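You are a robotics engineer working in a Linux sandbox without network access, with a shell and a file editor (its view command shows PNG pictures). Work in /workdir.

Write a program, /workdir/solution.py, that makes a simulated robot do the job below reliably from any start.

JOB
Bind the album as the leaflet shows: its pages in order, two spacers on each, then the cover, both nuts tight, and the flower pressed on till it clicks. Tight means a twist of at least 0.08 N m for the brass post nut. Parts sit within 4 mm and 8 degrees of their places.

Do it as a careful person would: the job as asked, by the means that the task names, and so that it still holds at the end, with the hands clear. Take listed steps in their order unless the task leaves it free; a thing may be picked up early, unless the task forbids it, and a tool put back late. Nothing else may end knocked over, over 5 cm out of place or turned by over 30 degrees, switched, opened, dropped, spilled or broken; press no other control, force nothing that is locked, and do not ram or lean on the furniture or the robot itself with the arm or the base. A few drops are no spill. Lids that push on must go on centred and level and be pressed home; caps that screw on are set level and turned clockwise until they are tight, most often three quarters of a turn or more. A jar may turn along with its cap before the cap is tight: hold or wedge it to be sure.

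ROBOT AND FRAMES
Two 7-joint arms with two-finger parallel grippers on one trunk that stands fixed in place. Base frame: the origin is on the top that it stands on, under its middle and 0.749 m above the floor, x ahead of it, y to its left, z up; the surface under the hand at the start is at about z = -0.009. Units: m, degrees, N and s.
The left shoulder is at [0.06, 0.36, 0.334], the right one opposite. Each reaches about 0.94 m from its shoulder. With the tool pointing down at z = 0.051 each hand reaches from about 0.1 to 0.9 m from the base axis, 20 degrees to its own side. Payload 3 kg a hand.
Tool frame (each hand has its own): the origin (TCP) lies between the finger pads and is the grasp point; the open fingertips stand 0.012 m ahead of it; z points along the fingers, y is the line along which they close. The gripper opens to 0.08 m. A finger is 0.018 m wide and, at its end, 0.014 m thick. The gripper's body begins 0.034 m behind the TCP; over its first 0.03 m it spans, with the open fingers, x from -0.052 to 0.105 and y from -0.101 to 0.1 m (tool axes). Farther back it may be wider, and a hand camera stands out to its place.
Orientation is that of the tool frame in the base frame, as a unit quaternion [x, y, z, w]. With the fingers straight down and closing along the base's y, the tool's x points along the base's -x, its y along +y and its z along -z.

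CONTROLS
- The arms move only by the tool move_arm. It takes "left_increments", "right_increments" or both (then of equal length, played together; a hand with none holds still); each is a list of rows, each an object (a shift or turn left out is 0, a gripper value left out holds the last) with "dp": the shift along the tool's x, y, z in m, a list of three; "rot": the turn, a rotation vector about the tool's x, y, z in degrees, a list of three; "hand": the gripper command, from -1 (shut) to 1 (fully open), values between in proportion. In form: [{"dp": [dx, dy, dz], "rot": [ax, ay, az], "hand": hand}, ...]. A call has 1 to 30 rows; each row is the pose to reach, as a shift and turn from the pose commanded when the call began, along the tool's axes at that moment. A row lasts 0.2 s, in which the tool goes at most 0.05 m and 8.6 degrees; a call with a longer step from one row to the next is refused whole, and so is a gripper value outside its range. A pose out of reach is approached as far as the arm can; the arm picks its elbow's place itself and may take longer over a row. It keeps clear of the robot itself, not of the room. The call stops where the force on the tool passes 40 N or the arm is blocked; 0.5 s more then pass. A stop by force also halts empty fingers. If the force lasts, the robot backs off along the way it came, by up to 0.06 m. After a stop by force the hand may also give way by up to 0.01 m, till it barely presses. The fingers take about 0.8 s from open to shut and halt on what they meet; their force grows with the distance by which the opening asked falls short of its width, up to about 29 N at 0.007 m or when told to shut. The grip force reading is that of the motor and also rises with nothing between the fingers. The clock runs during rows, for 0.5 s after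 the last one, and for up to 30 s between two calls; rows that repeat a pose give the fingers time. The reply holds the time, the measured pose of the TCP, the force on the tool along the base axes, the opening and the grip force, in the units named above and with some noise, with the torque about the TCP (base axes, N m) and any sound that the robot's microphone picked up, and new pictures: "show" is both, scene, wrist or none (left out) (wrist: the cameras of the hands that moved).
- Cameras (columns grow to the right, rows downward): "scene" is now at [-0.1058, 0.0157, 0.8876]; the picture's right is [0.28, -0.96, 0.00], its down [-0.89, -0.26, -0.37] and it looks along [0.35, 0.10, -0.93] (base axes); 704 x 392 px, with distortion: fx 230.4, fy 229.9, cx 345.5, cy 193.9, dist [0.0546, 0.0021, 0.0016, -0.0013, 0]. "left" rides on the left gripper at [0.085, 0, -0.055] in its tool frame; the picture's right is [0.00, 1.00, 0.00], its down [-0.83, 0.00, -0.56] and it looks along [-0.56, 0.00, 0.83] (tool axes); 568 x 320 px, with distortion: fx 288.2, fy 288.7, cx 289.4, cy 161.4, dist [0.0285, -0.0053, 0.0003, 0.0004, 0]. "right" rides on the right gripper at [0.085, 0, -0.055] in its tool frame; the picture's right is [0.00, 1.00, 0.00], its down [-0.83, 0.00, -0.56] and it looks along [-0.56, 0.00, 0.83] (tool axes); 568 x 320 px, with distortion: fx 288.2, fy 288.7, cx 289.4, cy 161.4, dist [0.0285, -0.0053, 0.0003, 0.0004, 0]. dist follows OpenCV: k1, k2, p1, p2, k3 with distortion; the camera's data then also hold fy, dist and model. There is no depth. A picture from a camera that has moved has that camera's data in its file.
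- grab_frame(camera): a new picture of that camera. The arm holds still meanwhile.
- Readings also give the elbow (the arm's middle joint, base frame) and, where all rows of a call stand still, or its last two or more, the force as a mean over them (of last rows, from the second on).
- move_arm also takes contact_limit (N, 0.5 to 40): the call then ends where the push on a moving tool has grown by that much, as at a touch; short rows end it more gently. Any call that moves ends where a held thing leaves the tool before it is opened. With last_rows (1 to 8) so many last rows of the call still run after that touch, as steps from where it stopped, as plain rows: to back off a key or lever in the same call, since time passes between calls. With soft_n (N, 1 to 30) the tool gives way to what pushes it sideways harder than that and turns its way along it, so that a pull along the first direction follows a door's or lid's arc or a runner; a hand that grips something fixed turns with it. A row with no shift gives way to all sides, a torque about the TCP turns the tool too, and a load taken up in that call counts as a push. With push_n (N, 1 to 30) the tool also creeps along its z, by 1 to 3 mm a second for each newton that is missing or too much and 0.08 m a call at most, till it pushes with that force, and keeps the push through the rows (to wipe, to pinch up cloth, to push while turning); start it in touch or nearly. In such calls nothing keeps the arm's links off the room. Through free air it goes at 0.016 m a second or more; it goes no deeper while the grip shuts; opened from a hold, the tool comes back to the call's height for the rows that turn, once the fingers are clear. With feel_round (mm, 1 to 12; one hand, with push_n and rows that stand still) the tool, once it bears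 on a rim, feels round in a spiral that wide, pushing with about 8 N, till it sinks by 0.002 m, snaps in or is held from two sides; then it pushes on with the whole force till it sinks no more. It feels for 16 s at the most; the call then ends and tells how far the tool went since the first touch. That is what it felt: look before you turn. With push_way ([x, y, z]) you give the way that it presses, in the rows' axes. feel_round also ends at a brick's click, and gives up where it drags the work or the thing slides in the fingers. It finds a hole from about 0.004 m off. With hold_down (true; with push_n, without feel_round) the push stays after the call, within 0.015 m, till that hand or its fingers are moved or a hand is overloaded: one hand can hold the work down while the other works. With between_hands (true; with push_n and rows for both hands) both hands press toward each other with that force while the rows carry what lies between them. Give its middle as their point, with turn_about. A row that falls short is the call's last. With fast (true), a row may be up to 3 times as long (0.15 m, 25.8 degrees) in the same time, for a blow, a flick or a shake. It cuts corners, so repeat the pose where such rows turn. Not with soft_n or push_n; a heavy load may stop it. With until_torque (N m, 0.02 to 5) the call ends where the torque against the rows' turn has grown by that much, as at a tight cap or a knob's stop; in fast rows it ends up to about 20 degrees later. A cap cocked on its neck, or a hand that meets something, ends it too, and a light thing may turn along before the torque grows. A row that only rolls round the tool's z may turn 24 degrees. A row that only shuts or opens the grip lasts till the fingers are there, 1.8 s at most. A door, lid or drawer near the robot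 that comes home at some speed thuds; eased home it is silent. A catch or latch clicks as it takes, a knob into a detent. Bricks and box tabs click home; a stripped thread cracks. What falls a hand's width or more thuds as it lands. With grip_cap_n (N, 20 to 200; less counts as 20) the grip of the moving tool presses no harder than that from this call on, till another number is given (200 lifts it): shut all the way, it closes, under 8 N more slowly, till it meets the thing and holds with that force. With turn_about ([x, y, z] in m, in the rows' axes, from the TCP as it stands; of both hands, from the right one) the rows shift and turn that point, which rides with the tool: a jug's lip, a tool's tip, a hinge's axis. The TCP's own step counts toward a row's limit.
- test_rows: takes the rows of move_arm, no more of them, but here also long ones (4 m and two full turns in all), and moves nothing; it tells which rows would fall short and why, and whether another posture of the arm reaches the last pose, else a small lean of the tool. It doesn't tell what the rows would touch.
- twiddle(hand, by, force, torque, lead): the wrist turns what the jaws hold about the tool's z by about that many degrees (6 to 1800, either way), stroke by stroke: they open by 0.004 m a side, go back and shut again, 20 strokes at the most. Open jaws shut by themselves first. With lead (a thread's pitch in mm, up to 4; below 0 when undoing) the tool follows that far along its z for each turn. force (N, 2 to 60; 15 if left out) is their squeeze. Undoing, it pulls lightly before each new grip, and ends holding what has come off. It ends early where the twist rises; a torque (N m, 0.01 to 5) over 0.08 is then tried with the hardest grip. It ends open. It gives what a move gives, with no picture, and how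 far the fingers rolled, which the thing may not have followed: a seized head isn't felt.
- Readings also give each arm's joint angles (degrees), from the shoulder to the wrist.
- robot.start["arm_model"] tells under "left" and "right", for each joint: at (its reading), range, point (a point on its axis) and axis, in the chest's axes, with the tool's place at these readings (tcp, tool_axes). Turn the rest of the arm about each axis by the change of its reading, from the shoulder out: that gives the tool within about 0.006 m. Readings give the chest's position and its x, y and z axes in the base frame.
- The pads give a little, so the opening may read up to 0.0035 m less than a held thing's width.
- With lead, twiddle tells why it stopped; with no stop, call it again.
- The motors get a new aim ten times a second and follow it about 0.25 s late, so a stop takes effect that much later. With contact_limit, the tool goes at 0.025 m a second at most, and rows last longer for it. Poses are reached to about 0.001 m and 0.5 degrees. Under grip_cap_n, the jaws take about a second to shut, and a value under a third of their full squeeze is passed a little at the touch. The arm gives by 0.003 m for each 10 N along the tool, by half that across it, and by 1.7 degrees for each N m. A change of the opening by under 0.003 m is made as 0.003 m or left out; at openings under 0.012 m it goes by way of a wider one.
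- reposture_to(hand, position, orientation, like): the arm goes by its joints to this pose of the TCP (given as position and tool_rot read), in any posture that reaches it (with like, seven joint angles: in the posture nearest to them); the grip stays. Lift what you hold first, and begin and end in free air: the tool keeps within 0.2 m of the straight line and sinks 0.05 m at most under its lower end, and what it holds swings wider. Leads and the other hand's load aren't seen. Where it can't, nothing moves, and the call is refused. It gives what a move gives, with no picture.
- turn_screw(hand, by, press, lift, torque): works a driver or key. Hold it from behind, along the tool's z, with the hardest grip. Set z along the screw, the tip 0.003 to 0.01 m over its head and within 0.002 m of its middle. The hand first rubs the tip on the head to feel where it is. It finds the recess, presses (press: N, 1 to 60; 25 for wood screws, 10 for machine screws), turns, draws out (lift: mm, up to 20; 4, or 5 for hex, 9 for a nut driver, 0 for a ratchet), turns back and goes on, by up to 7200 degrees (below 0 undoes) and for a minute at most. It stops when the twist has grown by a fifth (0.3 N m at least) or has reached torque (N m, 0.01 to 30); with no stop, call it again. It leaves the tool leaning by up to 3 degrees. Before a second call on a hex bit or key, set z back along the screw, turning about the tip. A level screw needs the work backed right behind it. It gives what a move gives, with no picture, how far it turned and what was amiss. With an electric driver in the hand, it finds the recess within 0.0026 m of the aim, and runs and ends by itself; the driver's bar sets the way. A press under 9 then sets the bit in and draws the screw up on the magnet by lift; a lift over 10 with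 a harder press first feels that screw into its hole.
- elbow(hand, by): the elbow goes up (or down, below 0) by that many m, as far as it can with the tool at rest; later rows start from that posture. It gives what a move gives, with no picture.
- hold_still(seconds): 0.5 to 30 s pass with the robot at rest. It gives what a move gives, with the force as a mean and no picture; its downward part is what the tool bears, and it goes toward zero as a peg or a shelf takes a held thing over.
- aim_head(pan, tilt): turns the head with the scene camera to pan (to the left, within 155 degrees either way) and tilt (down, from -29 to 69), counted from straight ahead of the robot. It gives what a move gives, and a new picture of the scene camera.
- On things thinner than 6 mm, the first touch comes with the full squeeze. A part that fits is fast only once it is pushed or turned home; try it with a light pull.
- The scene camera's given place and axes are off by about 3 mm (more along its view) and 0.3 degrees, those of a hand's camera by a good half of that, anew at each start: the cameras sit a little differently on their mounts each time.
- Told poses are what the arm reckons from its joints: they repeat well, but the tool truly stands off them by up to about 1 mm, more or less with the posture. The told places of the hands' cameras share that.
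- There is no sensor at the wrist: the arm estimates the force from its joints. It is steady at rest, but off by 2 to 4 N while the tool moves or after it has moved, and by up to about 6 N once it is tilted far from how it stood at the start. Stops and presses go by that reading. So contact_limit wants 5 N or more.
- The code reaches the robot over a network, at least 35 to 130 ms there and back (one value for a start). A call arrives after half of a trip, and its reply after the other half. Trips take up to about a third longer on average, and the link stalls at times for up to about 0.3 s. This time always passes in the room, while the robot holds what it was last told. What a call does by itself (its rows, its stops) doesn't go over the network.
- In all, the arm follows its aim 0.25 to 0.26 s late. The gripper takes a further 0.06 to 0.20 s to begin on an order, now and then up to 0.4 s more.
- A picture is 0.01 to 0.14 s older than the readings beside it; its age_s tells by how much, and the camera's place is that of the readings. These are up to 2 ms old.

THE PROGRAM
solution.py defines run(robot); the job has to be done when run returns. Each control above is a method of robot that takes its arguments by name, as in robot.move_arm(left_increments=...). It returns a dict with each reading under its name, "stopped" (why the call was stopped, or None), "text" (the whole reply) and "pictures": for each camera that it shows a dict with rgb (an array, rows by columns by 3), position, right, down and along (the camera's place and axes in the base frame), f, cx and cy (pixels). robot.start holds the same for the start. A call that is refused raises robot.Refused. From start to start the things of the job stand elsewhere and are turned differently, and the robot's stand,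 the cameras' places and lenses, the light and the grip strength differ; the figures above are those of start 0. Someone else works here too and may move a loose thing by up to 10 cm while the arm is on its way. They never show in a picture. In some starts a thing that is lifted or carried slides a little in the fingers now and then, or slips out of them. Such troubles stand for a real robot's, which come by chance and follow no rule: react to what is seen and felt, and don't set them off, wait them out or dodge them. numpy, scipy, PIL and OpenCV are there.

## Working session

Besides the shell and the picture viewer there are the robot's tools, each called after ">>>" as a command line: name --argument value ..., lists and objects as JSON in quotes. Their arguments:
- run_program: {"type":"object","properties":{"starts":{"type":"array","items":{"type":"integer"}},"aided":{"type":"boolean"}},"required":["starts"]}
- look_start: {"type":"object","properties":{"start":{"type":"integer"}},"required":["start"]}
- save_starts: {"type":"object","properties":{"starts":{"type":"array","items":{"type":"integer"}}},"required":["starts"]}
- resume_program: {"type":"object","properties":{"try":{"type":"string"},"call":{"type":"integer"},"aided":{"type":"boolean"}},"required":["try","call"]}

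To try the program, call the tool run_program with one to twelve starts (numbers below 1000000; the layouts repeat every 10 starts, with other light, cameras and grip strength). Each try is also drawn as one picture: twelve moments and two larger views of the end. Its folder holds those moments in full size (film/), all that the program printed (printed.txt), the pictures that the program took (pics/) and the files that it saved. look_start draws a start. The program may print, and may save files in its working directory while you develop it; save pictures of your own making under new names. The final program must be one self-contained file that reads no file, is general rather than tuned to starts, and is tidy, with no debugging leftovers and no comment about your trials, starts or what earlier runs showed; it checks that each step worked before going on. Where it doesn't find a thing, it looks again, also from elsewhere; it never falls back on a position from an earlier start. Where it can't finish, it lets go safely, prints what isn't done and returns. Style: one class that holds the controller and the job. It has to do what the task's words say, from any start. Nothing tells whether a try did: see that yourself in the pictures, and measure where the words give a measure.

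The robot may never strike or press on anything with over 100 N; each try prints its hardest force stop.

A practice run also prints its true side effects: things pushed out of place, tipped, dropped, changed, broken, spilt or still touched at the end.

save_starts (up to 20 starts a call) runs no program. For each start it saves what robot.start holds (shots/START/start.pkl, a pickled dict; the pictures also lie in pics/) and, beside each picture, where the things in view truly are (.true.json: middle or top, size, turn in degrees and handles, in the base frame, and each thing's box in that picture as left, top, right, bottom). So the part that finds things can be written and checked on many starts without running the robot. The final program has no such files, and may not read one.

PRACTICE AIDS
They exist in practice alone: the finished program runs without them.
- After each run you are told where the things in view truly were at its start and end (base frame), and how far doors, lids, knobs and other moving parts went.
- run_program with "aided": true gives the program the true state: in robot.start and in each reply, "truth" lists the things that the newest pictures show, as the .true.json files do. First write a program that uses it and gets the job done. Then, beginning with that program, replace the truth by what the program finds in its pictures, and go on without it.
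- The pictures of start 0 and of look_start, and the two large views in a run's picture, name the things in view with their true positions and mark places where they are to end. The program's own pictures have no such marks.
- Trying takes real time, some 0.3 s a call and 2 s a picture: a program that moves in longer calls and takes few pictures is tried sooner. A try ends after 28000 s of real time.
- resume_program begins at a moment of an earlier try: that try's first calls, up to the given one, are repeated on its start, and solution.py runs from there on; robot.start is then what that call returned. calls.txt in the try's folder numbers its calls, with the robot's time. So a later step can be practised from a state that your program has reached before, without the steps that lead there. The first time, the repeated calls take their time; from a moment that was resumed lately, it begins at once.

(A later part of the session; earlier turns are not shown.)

```bash
cd /workdir && sed -n 401,841p src/f_job.py
```

```text
            raise RuntimeError('no page is in view')
        self.table = np.median([fit(views, page.kind, outline_of(page.kind), page.pose,
                                    (0.005, 0.005, 0.008, 1))[0][2] for page in pages])
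        teal = merged(one for view in views
                      for one in find_sheets(view, ['board'], self.table + BOARD_FACE - SIZE['board'][2]))
        covers = [one[1] for view in views for one in find_sheets(view, ['cover'], self.table) if one[2] > 0.82]
        boards = [thing.pose for thing in teal if all(length((thing.pose - cover)[:2]) > 0.05 for cover in covers)]
        if not boards:
            raise RuntimeError('the back board is not in view')
        board = level(np.r_[boards[0][:2], self.table], wrap(boards[0][3] + 90, 180) - 90)
        self.command('aim_head', pan=0, tilt=66)
        leaflet = find_leaflet(make_view(self.reading['pictures']['scene']), views, board)
        self.board, self.room = board, MAST + surroundings(board, leaflet)

    def confirm(self, views, kind, listed, doubt):
        """Where exactly a thing lies that should be near this pose; the last of the views is the closest."""
        pose = listed
        if kind in SHEETS and pose[2] > self.table + 0.002:
            pose, _ = fit(views, kind, outline_of(kind), pose, (doubt, doubt, 0.001, 2, 2, 2))
        pose, steps = locate(views[-1:], kind, pose, doubt)
        hidden = (np.isnan(steps).mean() > 0.65 or len(views) > 1 and 0.4 < support(steps, 0.1) < 0.65
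                  or distance_to(MAST, np.linspace(views[-1].position, listed[:3], 30)).min() < 0.005)
        if hidden or kind in ('edgewise flower', 'upturned flower'):  # these fade in the hand's shade
            return listed
        if support(steps, 0.1) < 0.65 or length((pose - listed)[:2]) > 7 * doubt:
            self.misses.append(listed)
            raise RuntimeError(f'the {kind} is no longer where it was')
        return pose

    def find_seated(self, delivery, rise):
        """The pose of a part that sits in its place, or at most this much higher; None if none does."""
        hand, kind, seat = delivery.hold.hand, delivery.hold.kind, delivery.pose
        self.go_to(delivery)
        if kind == 'spacer':  # it shows its outline and hides the page's colour
            view = self.look(hand)
            bare = likeness(ring_tone(view, raised(seat, 0.004), 0.0055), PAGES[self.done // 3])
            return seat if support(locate([view], kind, seat, 0.001)[1], 0.3) > bare else None
        pose, steps = locate(self.look_twice(hand), kind, raised(seat, rise / 2), 0.0015, 0.001 + rise / 3)
        off = pose - seat
        in_place = length(off[:2]) < 0.4 * SIZE[kind][0] and -0.004 < off[2] < 0.005 + rise
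        return pose if in_place and support(steps, 0.15) > 0.6 else None

    def free_post_length(self):
        return np.clip(POST_TOP - self.pile - HANDLE_HEIGHT - 0.001, 0.005, 0.03)

    def measure_board(self, hand):
        """Takes the empty hand over the posts and sets the board's pose by them."""
        middle = HOLES.mean(0)
        above = on(self.board, middle + up(HOVER))
        found = np.vstack([postures(hand, above + rot_z(yaw) @ (0.035, 0, 0), tool_axes(yaw, lean))[:20]
                           for yaw in self.board[3] + np.array([0, 180]) for lean in (0, 10)])
        found = found[(self.spare_room(hand, found, self.solids()) > WIDE_BERTH).all(1)]
        self.park(OTHER[hand])
        self.travel(hand, found[awkwardness(found).argmin()])
        pose = find_pins(self.look_twice(hand), shifted(self.board, middle + up(POST_TOP)), HOLES - middle,
                         self.free_post_length())
        self.board = level(np.r_[on(pose, -middle)[:2], self.table], pose[3])

    def examine(self, view):
        """Measures how the thing sits in the fingers. Tells whether it sits well, and much as it did before."""
        hold = self.hold
        turn = tool_axes(0, hold.lean) @ view.tool_axes.T
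        local = SimpleNamespace(**{**vars(view), 'position': turn @ (view.position - view.tcp), 'axes': view.axes @ turn.T})
        spread = {'spacer': (0.0015, 0.0003), 'nut': (0.0015, 0.0003),
                  'flower': (0.001, 0.0003, 0, 8)}.get(hold.kind, (0.002, 0.001, 0.002, 2, 3, 1))
        outline = outline_of(hold.kind)
        grip, steps = fit([local], 'any' if hold.kind == 'flower' else hold.kind, outline, hold.grip, spread)
        slide, hold.grip = length((grip - hold.grip)[:3]), grip
        if hold.kind == 'nut' and abs(fit([local], 'nut', outline, grip, (0.001, 0, 0, 0, 5))[0][4]) > 8:
            return False
        return support(steps, 0.1) > 0.55 and (hold.kind in SHEETS or slide < 0.002)

    def check_hold(self, view):
        if not self.examine(view):
            raise RuntimeError(f'the {self.hold.kind} has slid in the fingers')

    # ------------------------------------------------------------------------ fetching things

    def touch_down(self, hold, pose, depth=0.008):
        """Feels for what a thing lies on and gives its pose by that. A touch on the table also corrects its height."""
        touched = self.reach(hold.hand, *tool_for(hold, shifted(pose, up(-depth))), step=0.001, contact_limit=TOUCH)
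        felt = raised(pose, self.tool(hold.hand)[0][2] - GIVE + hold.room - tool_for(hold, pose)[0][2])
        if touched and abs(pose[2] - self.table) < 0.002:
            self.touches.append(felt[2])
            change = np.median(self.touches) - self.table
            self.table += change
            self.board = raised(self.board, change)
            for thing in self.things:
                thing.pose = raised(thing.pose, change)
        return felt

    def feel_table(self):
        hold = make_hold('right', 'spacer')
        way, _ = self.free_place(hold, [hold])
        self.go_to(way)
        self.open_for(hold)
        for _ in range(2):
            pose = raised(way.pose, self.table - way.pose[2])
            self.glide(hold.hand, *tool_for(hold, raised(pose, 0.008)))
            self.touch_down(hold, pose, 0.015)
        self.rise(hold.hand)

    def pick(self, way):
        hold, pose = way.hold, way.pose
        hand, kind = hold.hand, hold.kind
        self.go_to(way)
        self.things = [thing for thing in self.things if length((thing.pose - pose)[:2]) > 0]
        self.open_for(hold)
        views = [self.look(hand)]
        pose = self.confirm(views, kind, pose, 0.003)
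        self.approach(hold, pose)
        views.append(self.look(hand))
        if not self.grasp(hold, self.confirm(views, kind, pose, 0.001)):
            self.misses.append(pose)
            raise RuntimeError(f'the fingers did not get the {kind}')

    def grasp(self, hold, pose):
        """Feels down for what the thing lies on, shuts the fingers and rises. Tells whether they got it."""
        hand, kind, gap = hold.hand, hold.kind, self.gap(hold.hand)
        if self.reach(hand, *tool_for(hold, shifted(pose, up(0.003))), step=0.004, contact_limit=TOUCH + 2):
            raise RuntimeError(f'the fingers met something above the {kind}')
        pose = self.touch_down(hold, pose)
        self.reach(hand, *tool_for(hold, pose))
        self.set_gap(hand, 0)
        turn, width = hold.turn, GRIPS[kind][0]
        if kind in EDGEWISE:  # it swivels until the pads lie on its rim or on its faces
            on_faces = self.gap(hand) < SIZE[kind][0] + 0.002
            turn, width = (turn // 180 * 180 + 90, SIZE[kind][0]) if on_faces else (turn - wrap(turn, 180), width)
        if abs(self.gap(hand) + PAD_GIVE - width) > 0.003:
            self.set_gap(hand, gap)
        else:
            self.hold = make_hold(hand, kind, turn, hold.lean, hold.ahead)
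            self.hold.grip[2] += tool_for(hold, pose)[0][2] - self.tool(hand)[0][2]
            if hold.turn == hold.lean == 0 and kind == part_of(kind):
                self.examine(self.look(hand))
        self.rise(hand)
        return self.hold is not None

    def feel_for_spacer(self):
        """Feels for a missing spacer at the corners of the arms' base plates, which can hide so low a thing."""
        for corner in PLATE_CORNERS:
            if way := self.choose('spacer', [level(corner + up(self.table))]):
                self.go_to(way)
                self.set_gap(way.hold.hand, max(way.hold.gap, 0.045))
                self.approach(way.hold, way.pose)
                if self.grasp(way.hold, way.pose):
                    return self.free_hands()

    def free_place(self, hold, wanted):
        """The way to lay a thing on a free place of the table, and the way to take it from there with a wanted hold."""
        yaws = (0,) if hold.kind in ROUND else range(0, 360, 30)
        poses = np.array([(x, self.board[1] + y, self.table, yaw, 0, 0) for x in np.arange(0.1, 0.62, 0.025)
                          for y in np.arange(-0.45, 0.46, 0.025) for yaw in yaws])
        solids = self.room + FEET + [block(self.board, np.add(JIG, 0.06))]
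        solids += [one for thing in self.things for one in blocks_of(thing.kind, thing.pose)]
        free = distance_to(solids, poses[:, None, :3] + underside(hold.kind) @ axes_of(poses).transpose(0, 2, 1)).min(1)
        reach = np.min([np.abs(length(poses[:, :2] - (MIRROR[one.hand] @ FOOT)[:2]) - 0.45) for one in wanted], 0)
        cost = (length(poses[:, :3] - self.tool(hold.hand)[0]) - 8 * np.minimum(free, 0.045)
                + 8 * np.maximum(reach - 0.1, 0))
        for rank, pose in enumerate(poses[free > 0.015][np.argsort(cost[free > 0.015])]):
            ways = [way for way in self.ways_to_take(hold.kind, pose, [hold]) if way.cost < 2.5 + rank / 200]
            again = ways and [way for way in self.ways_to_take(hold.kind, pose, wanted) if way.cost < 1.5 + rank / 200]
            if again:
                return min(ways, key=self.effort), min(again, key=self.effort)
        raise RuntimeError(f'there is no free place for the {hold.kind}')

    def set_down(self, wanted=None):
        """Lays the held thing on a free place and gives the way to take it again, with a wanted or a plain hold."""
        hold = self.hold
        way, again = self.free_place(hold, wanted or [make_hold(hand, hold.kind) for hand in HANDS])
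        self.go_to(way)
        self.approach(hold, way.pose)
        self.carry(raised(way.pose, 0.003), step=0.004, contact_limit=TOUCH + 2)
        self.carry(raised(way.pose, -0.003), step=0.001, contact_limit=TOUCH)
        self.let_go()
        self.things.append(SimpleNamespace(kind=hold.kind, pose=way.pose, score=1.0))
        return again

    def effort(self, way):
        hand = way.hold.hand
        return way.cost + np.abs(way.joints - self.joints(hand)).max() / 300 + self.setbacks * self.dice.random()

    def choose(self, kind, poses, wanted=()):
        """The best way to take one of these things, if any: with a wanted hold, unless another is much easier."""
        options = [(self.effort(way), way) for pose in poses for way in self.ways_to_take(kind, pose, wanted)]
        turns = (0,) if kind in ROUND else range(0, 360, GRIPS[kind][1])
        for lean, ahead, aside in STANCES:
            detour = 2.5 + abs(lean) / 40 + 1000 * abs(ahead) + abs(aside) / 4 + (lean > 52 and kind in ROUND)
            if (kind in ROUND or not aside) and all(effort > detour for effort, _ in options):
                holds = [make_hold(hand, kind, turn, lean, ahead, aside) for hand in HANDS for turn in turns]
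                options += [(self.effort(way) + detour, way) for pose in poses
                            for way in self.ways_to_take(kind, pose, holds)]
        return min(options, key=lambda option: option[0])[1] if options else None

    def clear_album(self):
        """Moves aside the parts that the growing album would put out of reach."""
        for thing in [one for one in self.things if one.score > SURE and length((one.pose - self.board)[:2]) < 0.2]:
            pile, self.pile = self.pile, COVER_FACE
            later = self.choose(thing.kind, [thing.pose])
            self.pile = pile
            if (not later or later.hold.ahead) and (way := self.choose(thing.kind, [thing.pose])):
                self.pick(way)
                self.set_down()

    def deliveries(self, kind, place):
        """For each hand that can, its best way to put a part in its place; the best of them first."""
        seats = [turned(shifted(self.board, place), turn) for turn in SEAT_TURNS[kind]]
        ways = sorted((way for hand in HANDS for seat in seats if (way := self.way_to(make_hold(hand, kind), seat))),
                      key=lambda way: way.cost)
        if not ways:
            raise RuntimeError('no arm reaches its place')
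        return ways[:1] + [way for way in ways if way.hold.hand != ways[0].hold.hand and way.cost < ways[0].cost + 1.5][:1]

    def listed(self, kind):
        return [thing.pose for thing in self.things if thing.kind == kind]

    def likely(self, kind):
        """The poses of the sure things of a kind, and of those on the album, which can't wait till the end."""
        return [thing.pose for thing in self.things
                if thing.kind == kind and (thing.score > SURE or thing.pose[2] > self.table + 0.002)]

    def candidates(self, kind):
        """Groups of poses of things of a kind, in the order to take them.

        First come those on sheets, then those beside the growing album, and unsure ones last."""
        likely = self.likely(kind)
        return ([pose for pose in likely if self.is_on_sheet(pose) or distance_to(self.album(), pose[:3]) < 0.002],
                [pose for pose in likely if distance_to(self.album(), pose[:3]) < 0.06], likely, self.listed(kind))

    def lay_ready(self, kind, wanted):
        """The way to take a thing of this kind with one of the wanted holds; it is laid elsewhere first if need be."""
        way = next(filter(None, (self.choose(kind, poses, wanted) for poses in self.candidates(kind))), None)
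        if not way:
            self.misses += self.listed(kind)
            raise RuntimeError(f'no {kind} is within reach')
        if any(way.hold is hold for hold in wanted):
            return way
        self.pick(way)
        return self.set_down(wanted)

    def tip_over(self, kind):
        """Gives a dropped part a quarter turn: from upside down onto its edge, and from there onto a face."""
        def holds(one):
            leans = TIPPING_LEANS[:1] if one in UPTURNED else (0, -15)
            turns = (0, 180) if one == 'edgewise spacer' else (0,)
            return [make_hold(hand, one, turn, lean) for hand in HANDS for turn in turns for lean in leans]

        result = f'edgewise {part_of(kind)}' if kind in UPTURNED else part_of(kind)
        self.pick(self.lay_ready(kind, holds(kind)))
        self.hold = make_hold(self.hold.hand, result, 0, TIPPING_LEANS[1])
        self.hold.grip[0] = tool_axes(0, TIPPING_LEANS[1])[0, 2] * (FINGERTIP + TIP_ROOM)
        self.set_down(holds(result))
        if result in EDGEWISE:
            self.tip_over(result)

    def take_stock(self):
        """Lists the loose parts, sets upright those that have tipped over and clears the album's sides."""
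        for _ in range(3):
            self.survey()
            if not self.touches:
                self.feel_table()
            needed = self.steps[self.done][1]
            last_resort = None if self.likely(needed) else needed
            tipped = [kind for kind in EDGEWISE + UPTURNED
                      if self.choose(kind, self.listed(kind) if part_of(kind) == last_resort else self.likely(kind))]
            if not tipped:
                break
            self.tip_over(tipped[0])
        self.clear_album()

    def fetch(self, kind, deliveries):
        """Gets a thing of this kind into a hand and brings it over its place; returns the delivery that was used."""
        way = self.lay_ready(kind, [delivery.hold for delivery in deliveries])
        if kind in SHEETS:
            self.measure_board(way.hold.hand)
        self.pick(way)
        self.brought = True
        delivery = next(one for one in deliveries if one.hold is way.hold)
        self.go_to(delivery)
        return delivery

    # ------------------------------------------------------------------------ binding

    def aim_at(self, delivery, place):
        """The pose at which the held part just meets the tips of the posts or the stud that it goes on."""
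        hand, kind = self.hold.hand, self.hold.kind
        if kind in SHEETS:
            self.check_hold(self.look(hand))
            return raised(self.board, POST_TOP)
        views = self.look_twice(hand)
        self.check_hold(views[-1])
        top, free = (COVER_FACE + STUD_HEIGHT, STUD_HEIGHT) if kind == 'flower' else (POST_TOP, self.free_post_length())
        tip = find_pins(views, shifted(self.board, np.r_[place[:2], top]), [up(0)], free)
        return level(np.r_[tip[:2], self.table + top], delivery.pose[3])

    def set_on(self, aim):
        """Lowers the held part gently at a pose, until it bears on something or is well below it."""
        for height in (0.012, 0.007, 0.003):  # each step corrects the last
            self.carry(raised(aim, height), step=0.008)
        self.carry(raised(aim, -0.0065), step=0.001, contact_limit=TOUCH)

    def depth_below(self, aim):
        """How far below a pose the holes of the held part have got."""
        hold = self.hold
        self.check_hold(self.look(hold.hand))
        position, axes = self.tool(hold.hand)
        hole = on(hold.grip, HOLES.mean(0) * (hold.kind in SHEETS))
        return aim[2] - (position + axes @ tool_axes(0).T @ hole)[2]

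    def thread(self, delivery, place):
        """Lowers the held sheet or spacer over the posts and lets it go."""
        hold, top = self.hold, self.aim_at(delivery, place)
        for miss in SEARCH:
            self.set_on(shifted(top, miss))
            if self.depth_below(top) > 0.004:
                break
            self.glide(hold.hand, self.tool(hold.hand)[0] + up(0.012))
        else:
            raise RuntimeError('it does not go over the post')
        lowest = max(tool_for(hold, shifted(self.board, place))[0][2], top[2] - (0.038 if hold.kind in SHEETS else PALM - 0.003))
        self.glide(hold.hand, np.r_[self.tool(hold.hand)[0][:2], lowest], step=0.004, contact_limit=2 * TOUCH)
        self.let_go()

    def turn_nut(self, hold, angle):
        """Turns a nut clockwise and lets go of it. Tells whether it has come tight."""
        stopped = self.command('twiddle', hand=hold.hand, by=angle, lead=THREAD_PITCH, torque=TIGHT)
        self.open_for(hold)
        return 'twist' in (stopped or '')

    def start_nut(self, delivery, place):
        """Sets the held nut on its post and gives it a first turn."""
        self.set_on(self.aim_at(delivery, place))
        hold, self.hold = self.hold, None
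        self.turn_nut(hold, 300)
        self.rise(hold.hand)

    def tighten_nut(self, delivery, pose):
        """Takes the started nut anew, in its very middle, and turns it until it is tight."""
        hold = delivery.hold
        self.open_for(hold)
        position, axes = tool_for(hold, raised(pose, TIP_ROOM))
        self.glide(hold.hand, position + up(0.015), axes)
        self.glide(hold.hand, position, axes, step=0.004, contact_limit=TOUCH + 2)
        if not any(self.turn_nut(hold, 1800) for _ in range(4)):
            raise RuntimeError('it does not come tight')
        self.rise(hold.hand)
        if self.find_seated(delivery, 0) is None:
            raise RuntimeError('it is not down on the cover')

    def set_flower(self, delivery, place):
        """Sets the held flower on the stud, which is looked for anew after a miss, since the cover has some play."""
        hand, self.clicked = self.hold.hand, False
        for miss in SEARCH[:7]:
            aim = shifted(self.aim_at(delivery, place), miss * 0.7)
            self.set_on(aim)
            if self.clicked or self.depth_below(aim) > 0.002:
                return self.let_go()
            self.rise(hand)
        raise RuntimeError('it does not go on the stud')

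    def press_flower(self, delivery, pose):
        """Presses the flower home with the shut fingers, unless it has clicked already."""
        hand = delivery.hold.hand
        if not self.clicked:
            self.set_gap(hand, 0)
            top = pose[:3] + up(SIZE['flower'][2] + FINGERTIP)
            self.glide(hand, top + up(0.004), step=0.008)
            self.glide(hand, top - up(0.02), step=0.0008, contact_limit=PRESS + self.setbacks)
            self.rise(hand)
        if not self.clicked:
            raise RuntimeError('it has not clicked')

    def add(self, kind, place):
        """Puts a part in its place, sees that it is there and makes it fast."""
        put, fasten = {'nut': (self.start_nut, self.tighten_nut),
                       'flower': (self.set_flower, self.press_flower)}.get(kind, (self.thread, None))
        rise = POST_TOP - COVER_FACE if kind == 'nut' else 0
        delivery = self.deliveries(kind, place)[0]
        pose = self.find_seated(delivery, rise) if self.in_doubt and self.brought else None
        if pose is None:
            self.brought = False
            if kind == 'spacer' and self.setbacks % 3 == 2 and not self.choose(kind, self.likely(kind)):
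                self.feel_for_spacer()
            if self.in_doubt:
                self.take_stock()
            delivery = self.fetch(kind, self.deliveries(kind, place))
            delivery.pose = turned(shifted(self.board, place), delivery.pose[3] - self.board[3])
            put(delivery, place)
            pose = self.find_seated(delivery, rise)
            if pose is None:
                raise RuntimeError('it is not in its place')
        if fasten:
            fasten(delivery, pose)
        if kind in SHEETS:
            self.pile = place[2] + SIZE[kind][2]
        self.done += 1

    def free_hands(self):
        """Lifts both hands clear of the work and lays down what is held."""
        for hand in HANDS:
            self.rise(hand)
        if self.hold:
            self.set_down()

    def get_ready(self):
        if not self.flaws:
            self.unfold()
        self.take_stock()

    def withdraw(self):
        for hand in HANDS:
            self.park(hand)

    def persist(self, name, action, *arguments):
        """Tries an action, each time with free hands, and tells whether it worked."""
        self.in_doubt = self.brought = False
        for self.setbacks in range(TRIES):
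            try:
                self.free_hands()
                action(*arguments)
                return True
            except (RuntimeError, self.robot.Refused) as trouble:
                print(f'Trouble with {name}: {trouble}')
                self.in_doubt |= self.hold is None
        return False

    def bind(self):
        if self.persist('the first look', self.get_ready):
            for name, kind, place in self.steps:
                if not self.persist(name, self.add, kind, place):
                    break
        if not self.persist('clearing the hands', self.withdraw) and self.hold:
            hand = self.hold.hand
            self.glide(hand, self.tool(hand)[0] - up(HOVER), step=0.004, contact_limit=TOUCH)
            self.let_go()
        left = [name for name, _, _ in self.steps[self.done:]]
        print('Not done: ' + ', '.join(left) if left else 'The album is bound.')


def run(robot):
    AlbumBinder(robot).bind()
```

```bash
cd /workdir && cat lg pp && ls && ls -d */048* 2>/dev/null | head -20; for s in 123 126 280; do d=$(ls -d */*048*$s* | head -1); echo $d; cat $d/printed.txt; done
```

```text
#!/bin/bash
# lg run fromcall tocall
awk -v a=$2 -v b=$3 '/^  #/{n=substr($1,2)+0} n>=a&&n<=b' /workdir/runs/${1/_/_start}/log.txt | sed "s/'//g; s/move_arm //; s/contact_limit/cl/; s/reposture_to/rep/; s/TEXT stopped.*STOP/STOP/; s/, rot: \[-\?0\.[0-9], -\?0\.[0-9], -\?0\.[0-9]\]//; s/  */ /g; s/(.... \?. \?hand): //" | cut -c1-${W:-200}
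#!/usr/bin/env python3
# pp run n1 n2 ... : grid of the program's pictures -> v/a.png
import sys,glob,cv2,numpy as np,os
sys.path.insert(0,'/workdir/dev'); from u import grid,picpath
ims=[]; run=None
for a in sys.argv[1:]:
    if '_' in a: run=a; continue
    f=picpath(run,int(a))
    im=cv2.imread(f); im=(255*(im/255.)**.8).astype(np.uint8); cv2.putText(im,f'{run} {a}',(4,16),0,.55,(255,255,255),2); ims.append(im)
cols=int(os.environ.get('C',min(3,len(ims)))); grid(ims,cols,'a',float(os.environ.get('S',0.75)))
dev
lg
mk.sh
pics
pp
runs
shots
solution.py
src
src_v1
src_v2
src_v3
src_v4
src_v5
src_v6
src_v7
src_v8
src_v9
st
start0
v
runs/048_start123
runs/048_start126
runs/048_start127
runs/048_start136
runs/048_start220
runs/048_start256
runs/048_start266
runs/048_start280
runs/048_start288
runs/048_start293
runs/048_start294
runs/048_start311
runs/048_start123
solution.py:439: RuntimeWarning: All-NaN slice encountered
  return np.nanmedian(tones, 0) if np.isfinite(tones).any() else tones[0]
Trouble with the near nut: the nut has slid in the fingers
Trouble with the near nut: the nut has slid in the fingers
Trouble with the near nut: the nut has slid in the fingers
Trouble with the near nut: the nut has slid in the fingers
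Trouble with the near nut: the nut has slid in the fingers
The album is bound.
runs/048_start126
Trouble with the near spacer on the orange page: no spacer is within reach
solution.py:439: RuntimeWarning: All-NaN slice encountered
  return np.nanmedian(tones, 0) if np.isfinite(tones).any() else tones[0]
Trouble with the near spacer on the orange page: no spacer is within reach
Trouble with the flower: it does not go on the stud
Trouble with the flower: it is not in its place
The album is bound.
runs/048_start280
solution.py:439: RuntimeWarning: All-NaN slice encountered
  return np.nanmedian(tones, 0) if np.isfinite(tones).any() else tones[0]
Trouble with the far spacer on the pink page: the spacer has slid in the fingers
Trouble with the far nut: the nut has slid in the fingers
Trouble with the flower: the flower has slid in the fingers
Trouble with the flower: the flower slipped out of the fingers
Trouble with the flower: it is not in its place
Trouble with the flower: it has not clicked
Trouble with the flower: it is not in its place
The album is bound.
```

```bash
cd /workdir && cat dev/wrap.py dev/ed.py
```

```text
# ======================= dev only
import time as _time, traceback as _tb, pickle as _pk, builtins as _bi
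_log = open('log.txt', 'w')
np.set_printoptions(suppress=True, linewidth=220, precision=4, legacy='1.25')
def L(*a): _bi.print(*a, file=_log, flush=True)
def print(*a): L('PRINT', *a); _bi.print(*[str(x)[:80] for x in a])
def mm(p): return np.r_[np.asarray(p[:3]) * 1000, p[3:]].round(2)
_fit, _judge = fit, judge
_verbose = [False]
def fit(views, kind, outline, pose, spread):
    p, s = _fit(views, kind, outline, pose, spread)
    if _verbose[0]: L('   fit', kind, mm(p), 'd', mm(p - pose), 'sup %.2f/%.2f vis %.2f med %.2f' % (support(s, .1), support(s, .4), np.isfinite(s).mean(), np.nanmedian(s) if np.isfinite(s).any() else 0))
    return p, s
def judge(*a, **k):
    r = _judge(*a, **k)
    if _verbose[0]: L('   judge', a[1], '%.2f' % r[1])
    return r
class Spy:
    def __init__(s, robot): s.r = robot; s.n = 0; s.start = robot.start; s.Refused = robot.Refused
    def __getattr__(s, name):
        def call(**k):
            s.n += 1
            h = k.get('hand') or k.get('camera') or ('left' if 'left_increments' in k else 'right')
            try: r = getattr(s.r, name)(**k)
            except s.Refused as e: L(f'  #{s.n} REFUSED', name, h, np.round(k.get('like', [])), np.round(k.get('position', []), 3), e); raise
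            if name in ('grab_frame', 'test_rows'): L(f'  #{s.n}', name, h); return r
            ex = {a: b for a, b in k.items() if a not in ('hand', 'position', 'orientation', 'like') and 'increments' not in a}
            rows = k.get(h + '_increments')
            if rows: ex['n'] = len(rows); ex.update({a: (np.array(b) * (1000 if a == 'dp' else 1)).round(1).tolist() for a, b in rows[-1].items()})
            other = [l for l in r['text'].split('\n') if not l.startswith(('stops so far', 'time', 'left_', 'right_', 'chest', 'head', 'left joints', 'right joints'))]
            L(f'  #{s.n}', name, h, ex, 't', r['time'], (np.array(r[h + '_position']) * 1000).round(1), 'F', r[h + '_force'], 'T', r[h + '_wrist_torque'][2], 'gap', r[h + '_finger_gap'], 'q', np.round(r[h + '_joint angles']).astype(int), ('TEXT ' + ' | '.join(other)) if other else '', ('STOP ' + r['stopped']) if r['stopped'] else '')
            return r
        return call
class Dev(AlbumBinder):
    def survey(s):
        _verbose[0] = False; L('SURVEY begins'); s.t0 = _time.process_time(); AlbumBinder.survey(s)
        _verbose[0] = True
        L('SURVEY cpu %.1f' % (_time.process_time() - s.t0), 'table', s.table, 'board', mm(s.board), {h: np.r_[e * 1000, c].round(3) for h, (e, c) in s.flaws.items()})
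        for t in s.things: L('    thing', t.kind, mm(t.pose), '%.2f' % t.score)
    def save(s):
        _pk.dump({k: v for k, v in vars(s).items() if k not in ('robot', 'reading', 'first_look')}, open(f'state_{s.robot.n}.pkl', 'wb'))
def _trace(name):
    f = getattr(Dev, name)
    def g(s, *a, **k):
        def show(x):
            if hasattr(x, 'joints'): return f'{x.hold.hand} {x.hold.kind} turn {x.hold.turn} lean {x.hold.lean} {mm(x.pose)} cost {x.cost:.2f}'
            return mm(x) if isinstance(x, np.ndarray) else x if isinstance(x, (str, float, int)) else ''
        L(name.upper(), *[show(x) for x in a], f'[call {s.robot.n} t {s.reading["time"]} cpu {_time.process_time():.0f}]')
        if name == 'add': s.save()
        r = f(s, *a, **k)
        if isinstance(r, (float, bool, np.bool_)) or name == 'find_seated' and r is None: L('  ', name, '->', r)
        return r
    setattr(Dev, name, g)
for _n in dir(Dev):
    if _n in ('add', 'pick', 'set_down', 'set_on', 'find_seated', 'examine', 'measure_board', 'let_go', 'tighten_nut', 'press_flower', 'tip_over', 'depth_below', 'feel_for_spacer', 'feel_table', 'drag_out'): _trace(_n)
def run(robot):
    d = Dev(Spy(robot))
    try:
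        if 'experiment' in globals(): _verbose[0] = True; experiment(d)
        else: d.bind()
    except Exception: L(_tb.format_exc()); _bi.print(_tb.format_exc()[-300:])
    L('END', d.reading['time'], _time.process_time())
def edit(p, *pairs):
    p='/workdir/'+p; s=open(p).read()
    for a,b in pairs:
        assert s.count(a)==1,(p,a,s.count(a))
        s=s.replace(a,b)
    open(p,'w').write(s)
def between(p, a, b, new):
    p='/workdir/'+p; s=open(p).read(); i=s.index(a); j=s.index(b,i) if b else len(s)
    open(p,'w').write(s[:i]+new+s[j:])
```

```bash
cd /workdir && grep -n "^ADD\|^PRINT" runs/048_start280/log.txt | tail -12; echo; grep -n "^ADD\|^PRINT" runs/048_start126/log.txt | tail -6; echo;  grep -n "^ADD\|^PRINT" runs/048_start123/log.txt | tail -9
```

```text
1180:ADD nut [-52. -26.  63.] [call 742 t 1181.2 cpu 143]
1272:ADD flower [ 41. -21.  63.] [call 806 t 1385.1 cpu 148]
1329:PRINT Trouble with the flower: the flower has slid in the fingers
1334:PRINT Trouble with the flower: the flower slipped out of the fingers
1336:ADD flower [ 41. -21.  63.] [call 852 t 1446.0 cpu 151]
1533:PRINT Trouble with the flower: it is not in its place
1534:ADD flower [ 41. -21.  63.] [call 972 t 1603.2 cpu 188]
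1547:PRINT Trouble with the flower: it has not clicked
1548:ADD flower [ 41. -21.  63.] [call 981 t 1615.8 cpu 189]
1643:PRINT Trouble with the flower: it is not in its place
1644:ADD flower [ 41. -21.  63.] [call 1049 t 1706.7 cpu 204]
1785:PRINT The album is bound.

1424:ADD flower [ 41. -21.  63.] [call 903 t 1614.1 cpu 222]
1591:PRINT Trouble with the flower: it does not go on the stud
1609:ADD flower [ 41. -21.  63.] [call 1008 t 1722.7 cpu 225]
1745:PRINT Trouble with the flower: it is not in its place
1746:ADD flower [ 41. -21.  63.] [call 1083 t 1794.4 cpu 226]
1883:PRINT The album is bound.

1222:ADD nut [-52. -26.  63.] [call 768 t 1317.4 cpu 151]
1251:PRINT Trouble with the near nut: the nut has slid in the fingers
1262:ADD nut [-52. -26.  63.] [call 793 t 1354.5 cpu 153]
1292:PRINT Trouble with the near nut: the nut has slid in the fingers
1302:ADD nut [-52. -26.  63.] [call 818 t 1391.0 cpu 155]
1332:PRINT Trouble with the near nut: the nut has slid in the fingers
1342:ADD nut [-52. -26.  63.] [call 843 t 1430.2 cpu 157]
1404:ADD flower [ 41. -21.  63.] [call 886 t 1611.6 cpu 159]
1482:PRINT The album is bound.
```

```bash
cd /workdir && W=170 ./lg 048_280 895 990 | grep -v "^ fit\|^ judge" | head -150
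```

```text
 #895 rep right {} t 1534.0 [251. -41.2 106.1] F [0.8, -0.6, 1.5] T 0.12 gap 0.0797 q [ 52 0 7 161 0 19 -61] 
 #896 right {n: 1, hand: -0.1} t 1535.1 [251. -41.3 106. ] F [0.8, -0.5, 1.5] T 0.11 gap 0.035 q [ 52 0 7 161 0 19 -61] 
 #897 grab_frame right
 #898 right {n: 3, dp: [-0.9, -0.9, 71.1]} t 1536.3 [251.6 -40.3 35.3] F [1.2, -1.7, -0.9] T 0.12 gap 0.035 q [ 58 16 1 158 -1 6 -60] 
 #899 grab_frame right
 #900 right {cl: 9, n: 7, dp: [-0.5, -0.5, 27.4]} t 1538.4 [251.3 -39.3 7.9] F [1.2, -1.0, 0.4] T 0.16 gap 0.035 q [ 59 22 0 157 -2 2 -59] 
 #901 right {cl: 7, n: 12, dp: [0.4, -0.0, 11.0]} t 1540.7 [251.8 -39.5 4. ] F [2.0, -1.8, -0.7] T 0.1 gap 0.035 q [ 58 23 0 157 -2 0 -60] STOP stopped in row 9 the force
 #902 right {n: 1, dp: [0.1, 0.3, -1.1]} t 1541.6 [250.4 -40. 4.8] F [1.0, -0.2, -1.6] T 0.03 gap 0.035 q [ 59 22 0 157 -2 1 -59] 
 #903 right {n: 1, hand: -1.0} t 1542.7 [250.9 -40. 5.1] F [1.3, 0.0, -1.4] T 0.09 gap 0.0238 q [ 59 22 0 157 -2 1 -59] 
 #904 grab_frame right
EXAMINE [call 904 t 1542.7 cpu 187]
 examine -> True
 #905 right {n: 6, dp: [0.1, 0.0, -101.3]} t 1544.6 [251.1 -40.3 106.7] F [2.4, 1.3, -1.0] T -0.09 gap 0.0238 q [ 57 0 2 161 0 19 -60] 
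 #906 rep right {} t 1546.8 [239.2 91. 106.5] F [-0.1, 0.4, -1.6] T 0.1 gap 0.0238 q [ 64 14 4 140 -2 26 -117] 
 #907 right {n: 2, dp: [0.0, 50.0, 0.0]} t 1547.7 [244.9 40.4 106.3] F [2.8, -1.1, -0.9] T -0.02 gap 0.0238 q [ 61 8 4 149 -1 23 -121] 
 #908 grab_frame right
 #909 right {n: 3, dp: [0.1, -50.9, 0.0]} t 1548.9 [239. 91.8 106.5] F [0.7, -0.7, -0.6] T 0.03 gap 0.0238 q [ 63 14 5 140 -2 26 -116] 
 #910 grab_frame right
EXAMINE [call 910 t 1548.9 cpu 187]
 examine -> True
SET_ON [ 244.03 92. 58.4 -173.45 0. 0. ] [call 910 t 1548.9 cpu 187]
 #911 right {n: 3, dp: [5.0, 0.4, 22.6]} t 1550.3 [244.1 91.3 84. ] F [1.0, -1.5, 1.2] T 0.26 gap 0.0238 q [ 65 17 2 139 -2 24 -117] 
 #912 right {n: 1, dp: [-0.1, -0.8, 5.1]} t 1551.0 [244.2 92. 78.4] F [0.5, 0.0, 1.4] T 0.25 gap 0.0238 q [ 66 18 2 140 -2 22 -116] 
 #913 right {n: 1, dp: [-0.3, -0.1, 3.5]} t 1551.8 [244.2 91.9 75.5] F [1.4, 0.4, 0.5] T 0.11 gap 0.0238 q [ 65 19 2 139 -2 22 -116] 
 #914 right {cl: 7, n: 11, dp: [-0.3, -0.1, 10.1]} t 1554.3 [243.9 93. 70.9] F [-0.2, 0.5, 0.8] T 0.15 gap 0.0238 q [ 65 19 2 139 -2 21 -116] STOP stopped in row 10 the f
DEPTH_BELOW [ 244.03 92. 58.4 -173.45 0. 0. ] [call 914 t 1554.3 cpu 187]
 #915 grab_frame right
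EXAMINE [call 915 t 1554.3 cpu 187]
 examine -> True
 depth_below -> 0.0010003231139304875
 #916 right {n: 2, dp: [-0.0, -0.1, -35.5]} t 1555.3 [243.2 92.5 106.1] F [-0.9, -2.3, -0.6] T -0.07 gap 0.0238 q [ 64 14 3 140 -2 27 -116] 
 #917 right {n: 3, dp: [-0.0, 50.0, -0.0]} t 1556.5 [248.5 43.1 106.4] F [0.4, -1.0, 1.0] T 0.05 gap 0.0238 q [ 62 9 3 148 -2 24 -120] 
 #918 grab_frame right
 #919 right {n: 2, dp: [-0.4, -49.7, 0.0]} t 1557.5 [243.2 92.9 105.8] F [1.7, -0.4, -0.2] T -0.02 gap 0.0238 q [ 63 14 4 139 -3 27 -116] 
 #920 grab_frame right
EXAMINE [call 920 t 1557.5 cpu 187]
 examine -> True
SET_ON [ 244.2 91.78 58.4 -173.45 0. 0. ] [call 920 t 1557.5 cpu 187]
 #921 right {n: 3, dp: [1.0, 1.0, 21.9]} t 1558.8 [244.4 91.7 84.5] F [0.0, -1.2, -1.3] T 0.12 gap 0.0238 q [ 63 17 4 140 -3 23 -116] 
 #922 right {n: 1, dp: [-0.1, -0.1, 5.6]} t 1559.6 [244.3 91.6 78.5] F [1.3, -1.1, -0.4] T 0.0 gap 0.0238 q [ 63 18 5 139 -4 22 -116] 
 #923 right {n: 1, dp: [-0.0, -0.2, 3.6]} t 1560.3 [244.3 91.7 75.4] F [1.8, -1.9, 0.6] T 0.06 gap 0.0238 q [ 63 19 4 139 -4 23 -116] 
 #924 right {cl: 7, n: 11, dp: [-0.0, -0.2, 10.0]} t 1562.8 [244.6 92.1 70.8] F [1.2, -1.4, 2.3] T 0.07 gap 0.0238 q [ 65 19 2 139 -2 22 -117] STOP stopped in row 9 the f
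DEPTH_BELOW [ 244.2 91.78 58.4 -173.45 0. 0. ] [call 924 t 1562.8 cpu 187]
 #925 grab_frame right
EXAMINE [call 925 t 1562.8 cpu 187]
 examine -> True
 depth_below -> 0.0011000522243919952
 #926 right {n: 2, dp: [-0.0, 0.1, -35.6]} t 1563.8 [244.3 91.5 106.6] F [0.8, -1.6, 0.3] T -0.16 gap 0.0238 q [ 64 14 4 140 -2 27 -117] 
 #927 right {n: 3, dp: [0.0, 50.0, -0.0]} t 1565.0 [249.6 42.1 106.3] F [1.4, -0.5, -0.2] T 0.01 gap 0.0238 q [ 61 9 4 148 -1 23 -121] 
 #928 grab_frame right
 #929 right {n: 2, dp: [-0.0, -49.7, -0.1]} t 1566.0 [244.3 91.8 105.9] F [0.9, -1.3, -1.4] T 0.04 gap 0.0238 q [ 63 14 5 140 -3 27 -116] 
 #930 grab_frame right
EXAMINE [call 930 t 1566.0 cpu 187]
 examine -> True
SET_ON [ 244.23 91.04 58.4 -173.45 0. 0. ] [call 930 t 1566.0 cpu 187]
 #931 right {n: 3, dp: [0.0, 0.6, 22.0]} t 1567.3 [244.4 91. 83.9] F [1.7, -2.9, 0.4] T -0.01 gap 0.0238 q [ 63 17 5 139 -4 24 -116] 
 #932 right {n: 1, dp: [-0.0, -0.1, 5.0]} t 1568.0 [244.4 90. 78.6] F [0.6, -0.7, 0.6] T 0.05 gap 0.0238 q [ 62 18 5 140 -3 22 -116] 
 #933 right {n: 1, dp: [0.1, -1.1, 3.7]} t 1568.8 [244.5 92.4 75.6] F [0.1, -1.4, 0.4] T 0.1 gap 0.0238 q [ 63 19 4 139 -4 22 -114] 
 #934 right {cl: 7, n: 11, dp: [-0.3, 1.3, 10.2]} t 1571.5 [244.9 91.7 70.6] F [0.1, -0.2, 2.9] T -0.02 gap 0.0238 q [ 65 19 3 139 -2 21 -116] STOP stopped in row 11 the 
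DEPTH_BELOW [ 244.23 91.04 58.4 -173.45 0. 0. ] [call 934 t 1571.5 cpu 187]
 #935 grab_frame right
EXAMINE [call 935 t 1571.5 cpu 187]
 examine -> True
 depth_below -> 0.0013008335293434314
 #936 right {n: 2, dp: [0.0, -0.0, -35.8]} t 1572.6 [244. 91.4 106. ] F [0.4, -0.7, -2.1] T -0.05 gap 0.0238 q [ 64 14 4 140 -2 26 -117] 
 #937 right {n: 3, dp: [0.0, 50.0, 0.0]} t 1573.8 [249.4 41.8 105.9] F [0.8, -0.8, -0.4] T 0.04 gap 0.0238 q [ 61 9 4 148 -1 23 -120] 
 #938 grab_frame right
 #939 right {n: 2, dp: [-0.3, -49.9, 0.1]} t 1574.8 [243.5 91.2 105.6] F [0.7, 0.0, 0.5] T -0.08 gap 0.0238 q [ 62 14 5 140 -3 26 -116] 
 #940 grab_frame right
EXAMINE [call 940 t 1574.8 cpu 187]
 examine -> True
SET_ON [ 243.79 90.92 58.4 -173.45 0. 0. ] [call 940 t 1574.8 cpu 188]
 #941 right {n: 3, dp: [1.5, 0.3, 21.7]} t 1576.1 [244.9 90.9 84.3] F [-0.9, -0.6, -0.1] T 0.13 gap 0.0238 q [ 62 17 5 140 -4 23 -116] 
 #942 right {n: 1, dp: [0.2, -0.2, 5.4]} t 1576.8 [246.1 91. 78.5] F [1.5, -0.2, 1.9] T 0.2 gap 0.0238 q [ 62 18 5 139 -4 22 -116] 
 #943 right {n: 1, dp: [-1.0, -0.2, 3.6]} t 1577.6 [244.6 91.3 75.4] F [1.3, -1.4, 0.0] T 0.09 gap 0.0238 q [ 63 19 4 139 -4 23 -115] 
 #944 right {cl: 7, n: 11, dp: [0.4, 0.2, 10.0]} t 1580.2 [244.7 91.9 70.4] F [1.4, -1.4, 1.2] T 0.05 gap 0.0238 q [ 62 20 5 139 -4 21 -115] STOP stopped in row 10 the fo
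DEPTH_BELOW [ 243.79 90.92 58.4 -173.45 0. 0. ] [call 944 t 1580.2 cpu 188]
 #945 grab_frame right
EXAMINE [call 945 t 1580.2 cpu 188]
 examine -> True
 depth_below -> 0.0015004921256756565
 #946 right {n: 2, dp: [0.0, -0.0, -36.0]} t 1581.2 [244.4 91. 106.6] F [1.5, -1.4, -0.8] T -0.13 gap 0.0238 q [ 61 14 6 140 -3 26 -116] 
 #947 right {n: 3, dp: [0.0, 50.0, 0.0]} t 1582.4 [250.2 41.9 106.4] F [-1.2, -0.6, -0.7] T -0.01 gap 0.0238 q [ 58 9 6 148 -2 23 -120] 
 #948 grab_frame right
 #949 right {n: 2, dp: [-0.7, -49.4, -0.1]} t 1583.4 [244. 91.1 105.8] F [4.6, -0.6, -0.8] T -0.06 gap 0.0238 q [ 60 14 7 140 -4 26 -116] 
 #950 grab_frame right
EXAMINE [call 950 t 1583.4 cpu 188]
 examine -> True
SET_ON [ 244.21 91.78 58.4 -173.45 0. 0. ] [call 950 t 1583.4 cpu 188]
 #951 right {n: 3, dp: [1.7, -0.6, 21.9]} t 1584.7 [245.6 91.8 84.4] F [0.3, -0.4, -1.1] T 0.14 gap 0.0238 q [ 60 17 7 139 -5 23 -114] 
 #952 right {n: 1, dp: [0.0, -0.0, 5.5]} t 1585.5 [245.6 92. 78.8] F [0.0, -0.3, 1.3] T 0.24 gap 0.0238 q [ 60 18 7 139 -5 23 -114] 
 #953 right {n: 1, dp: [0.0, 0.2, 3.9]} t 1586.2 [245.9 92. 75.2] F [0.1, -0.6, 1.9] T 0.19 gap 0.0238 q [ 60 19 7 139 -5 22 -114] 
 #954 right {cl: 7, n: 10, dp: [-0.3, 0.1, 9.8]} t 1588.9 [246.2 92.4 70. ] F [1.6, 0.9, 1.6] T -0.02 gap 0.0239 q [ 60 20 6 139 -6 22 -113] STOP stopped in row 10 the fo
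DEPTH_BELOW [ 244.21 91.78 58.4 -173.45 0. 0. ] [call 954 t 1588.9 cpu 188]
 #955 grab_frame right
EXAMINE [call 955 t 1588.9 cpu 188]
 examine -> True
 depth_below -> 0.0018966591214284526
 #956 right {n: 2, dp: [-0.0, 0.1, -36.4]} t 1589.9 [245.6 91.1 106.2] F [-0.5, 0.1, -0.3] T -0.08 gap 0.0239 q [ 59 14 8 140 -4 27 -114] 
 #957 right {n: 3, dp: [-0.0, 50.0, 0.0]} t 1591.1 [250.1 41.6 106.6] F [1.1, -1.1, -0.5] T -0.01 gap 0.0239 q [ 56 9 8 148 -3 24 -118] 
 #958 grab_frame right
 #959 right {n: 2, dp: [-0.1, -49.7, 0.1]} t 1592.1 [245.2 90.9 106.1] F [1.0, -1.3, -1.0] T -0.07 gap 0.0239 q [ 58 14 9 140 -5 27 -114] 
 #960 grab_frame right
EXAMINE [call 960 t 1592.1 cpu 188]
 examine -> True
SET_ON [ 242.8 92.77 58.4 -173.45 0. 0. ] [call 960 t 1592.1 cpu 188]
 #961 right {n: 3, dp: [0.1, -2.1, 22.2]} t 1593.4 [245.3 93.8 83.9] F [0.5, -0.7, 0.4] T 0.1 gap 0.0239 q [ 58 18 9 139 -6 24 -113] 
 #962 right {n: 1, dp: [-0.3, 0.9, 5.0]} t 1594.1 [245. 92.5 78.8] F [-1.5, -1.1, -1.7] T 0.12 gap 0.0239 q [ 58 18 9 139 -7 23 -113] 
 #963 right {n: 1, dp: [0.1, -0.4, 3.9]} t 1594.9 [245.4 92.5 75.3] F [-0.7, -1.1, -0.5] T 0.13 gap 0.0239 q [ 59 19 8 139 -8 22 -112] 
 #964 right {cl: 7, n: 10, dp: [-0.3, -0.4, 9.9]} t 1597.7 [245.6 94.2 69.8] F [1.5, -0.8, -0.3] T 0.07 gap 0.0239 q [ 58 20 8 139 -8 22 -112] STOP stopped in row 10 the 
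DEPTH_BELOW [ 242.8 92.77 58.4 -173.45 0. 0. ] [call 964 t 1597.7 cpu 188]
 #965 grab_frame right
EXAMINE [call 965 t 1597.7 cpu 188]
 examine -> True
 depth_below -> 0.0020973974981336116
LET_GO [call 965 t 1597.7 cpu 188]
 #966 right {n: 1, hand: -0.1} t 1598.9 [245.7 92.9 69.7] F [0.8, -0.9, -1.7] T 0.03 gap 0.0349 q [ 58 20 8 139 -8 22 -112] 
 #967 right {n: 2, dp: [-0.0, -0.0, -36.7]} t 1599.9 [245.1 92.6 106.1] F [-1.1, -0.4, -0.5] T -0.05 gap 0.0349 q [ 57 14 10 140 -6 26 -114] 
FIND_SEATED right flower turn 0 lean 0 [ 239.49 90.65 54.4 -173.45 0. 0. ] cost 0.00 0 [call 967 t 1599.9 cpu 188]
 #968 rep right {} t 1600.9 [239.3 90.9 106.8] F [0.5, -0.7, -0.5] T -0.02 gap 0.0349 q [ 65 14 3 140 -1 26 -117] 
 #969 right {n: 3, dp: [0.0, 50.0, -0.0]} t 1602.0 [245.1 40.5 106.8] F [0.5, -0.5, -1.2] T 0.1 gap 0.0349 q [ 62 8 3 149 -1 23 -121] 
 #970 grab_frame right
 #971 right {n: 3, dp: [-0.1, -50.7, 0.2]} t 1603.2 [239.4 91.7 106.4] F [0.3, -1.4, 0.2] T -0.06 gap 0.0349 q [ 64 14 4 140 -2 26 -117] 
 #972 grab_frame right
 find_seated -> None
PRINT Trouble with the flower: it is not in its place
ADD flower [ 41. -21. 63.] [call 972 t 1603.2 cpu 188]
FIND_SEATED right flower turn 0 lean 0 [ 239.49 90.65 54.4 -173.45 0. 0. ] cost 0.00 0 [call 972 t 1603.2 cpu 188]
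 #973 rep right {} t 1604.2 [239.4 90.3 106.5] F [1.3, -1.5, -0.1] T -0.09 gap 0.0349 q [ 64 14 4 140 -2 26 -117] 
 #974 right {n: 2, dp: [0.0, 50.0, -0.0]} t 1605.2 [244.7 40.6 106.3] F [1.5, -1.7, 0.2] T 0.05 gap 0.0349 q [ 61 8 4 149 -1 23 -120] 
 #975 grab_frame right
 #976 right {n: 2, dp: [0.3, -50.0, 0.0]} t 1606.2 [239.5 90.9 106.9] F [1.7, 1.4, 0.5] T -0.1 gap 0.0349 q [ 63 14 5 140 -3 26 -116] 
 #977 grab_frame right
PRESS_FLOWER right flower turn 0 lean 0 [ 239.49 90.65 54.4 -173.45 0. 0. ] cost 0.00 [ 248.2 93.38 58.88 -177.98 0. 0. ] [call 977 t 1606.2 cpu 188]
 #978 right {n: 1, hand: -1.0} t 1607.5 [239.7 90.5 106.8] F [1.4, 1.3, 0.3] T -0.11 gap 0.0 q [ 63 14 5 140 -3 26 -116] 
 #979 right {n: 4, dp: [8.8, -1.9, 22.9]} t 1608.9 [248.7 93.3 83.5] F [0.1, 0.0, -0.5] T 0.1 gap 0.0 q [ 65 18 2 139 -2 24 -118] 
 #980 right {cl: 33, n: 30, dp: [-0.4, -0.1, 23.6]} t 1614.9 [249.2 96.5 78. ] F [1.1, -1.7, 4.6] T -0.04 gap 0.0 q [ 64 19 3 138 -2 23 -118] STOP stopped in row 27 the f
 #981 right {n: 2, dp: [-0.1, -0.1, -28.4]} t 1615.8 [248.7 96. 104.9] F [1.2, -2.1, 0.2] T -0.12 gap 0.0 q [ 64 15 4 139 -1 26 -118] 
PRINT Trouble with the flower: it has not clicked
ADD flower [ 41. -21. 63.] [call 981 t 1615.8 cpu 189]
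FIND_SEATED right flower turn 0 lean 0 [ 239.49 90.65 54.4 -173.45 0. 0. ] cost 0.00 0 [call 981 t 1615.8 cpu 189]
 #982 rep right {} t 1616.7 [239.7 90.8 106.6] F [1.3, -1.5, -0.8] T -0.02 gap 0.0 q [ 64 14 4 140 -2 26 -117] 
 #983 right {n: 2, dp: [0.0, 50.0, -0.0]} t 1617.7 [244.6 40.7 106.4] F [-0.3, 1.9, -3.4] T 0.1 gap 0.0 q [ 61 8 4 149 -1 23 -120] 
 #984 grab_frame right
 #985 right {n: 3, dp: [0.7, -50.3, -0.1]} t 1618.9 [240.1 90.9 106.2] F [2.3, -0.4, 1.1] T 0.01 gap 0.0 q [ 63 14 5 140 -3 27 -116] 
 #986 grab_frame right
 find_seated -> None
SURVEY begins
 #987 rep right {} t 1622.6 [ 409.2 -335.5 340.3] F [0.9, -1.3, 0.4] T 0.05 gap 0.0 q [ 4 -36 0 152 0 64 0] 
 #988 rep right {} t 1625.1 [ 239.2 -671.7 380.3] F [1.5, -0.2, 0.8] T -0.08 gap 0.0 q [-58 -36 -1 145 -1 70 1] 
```

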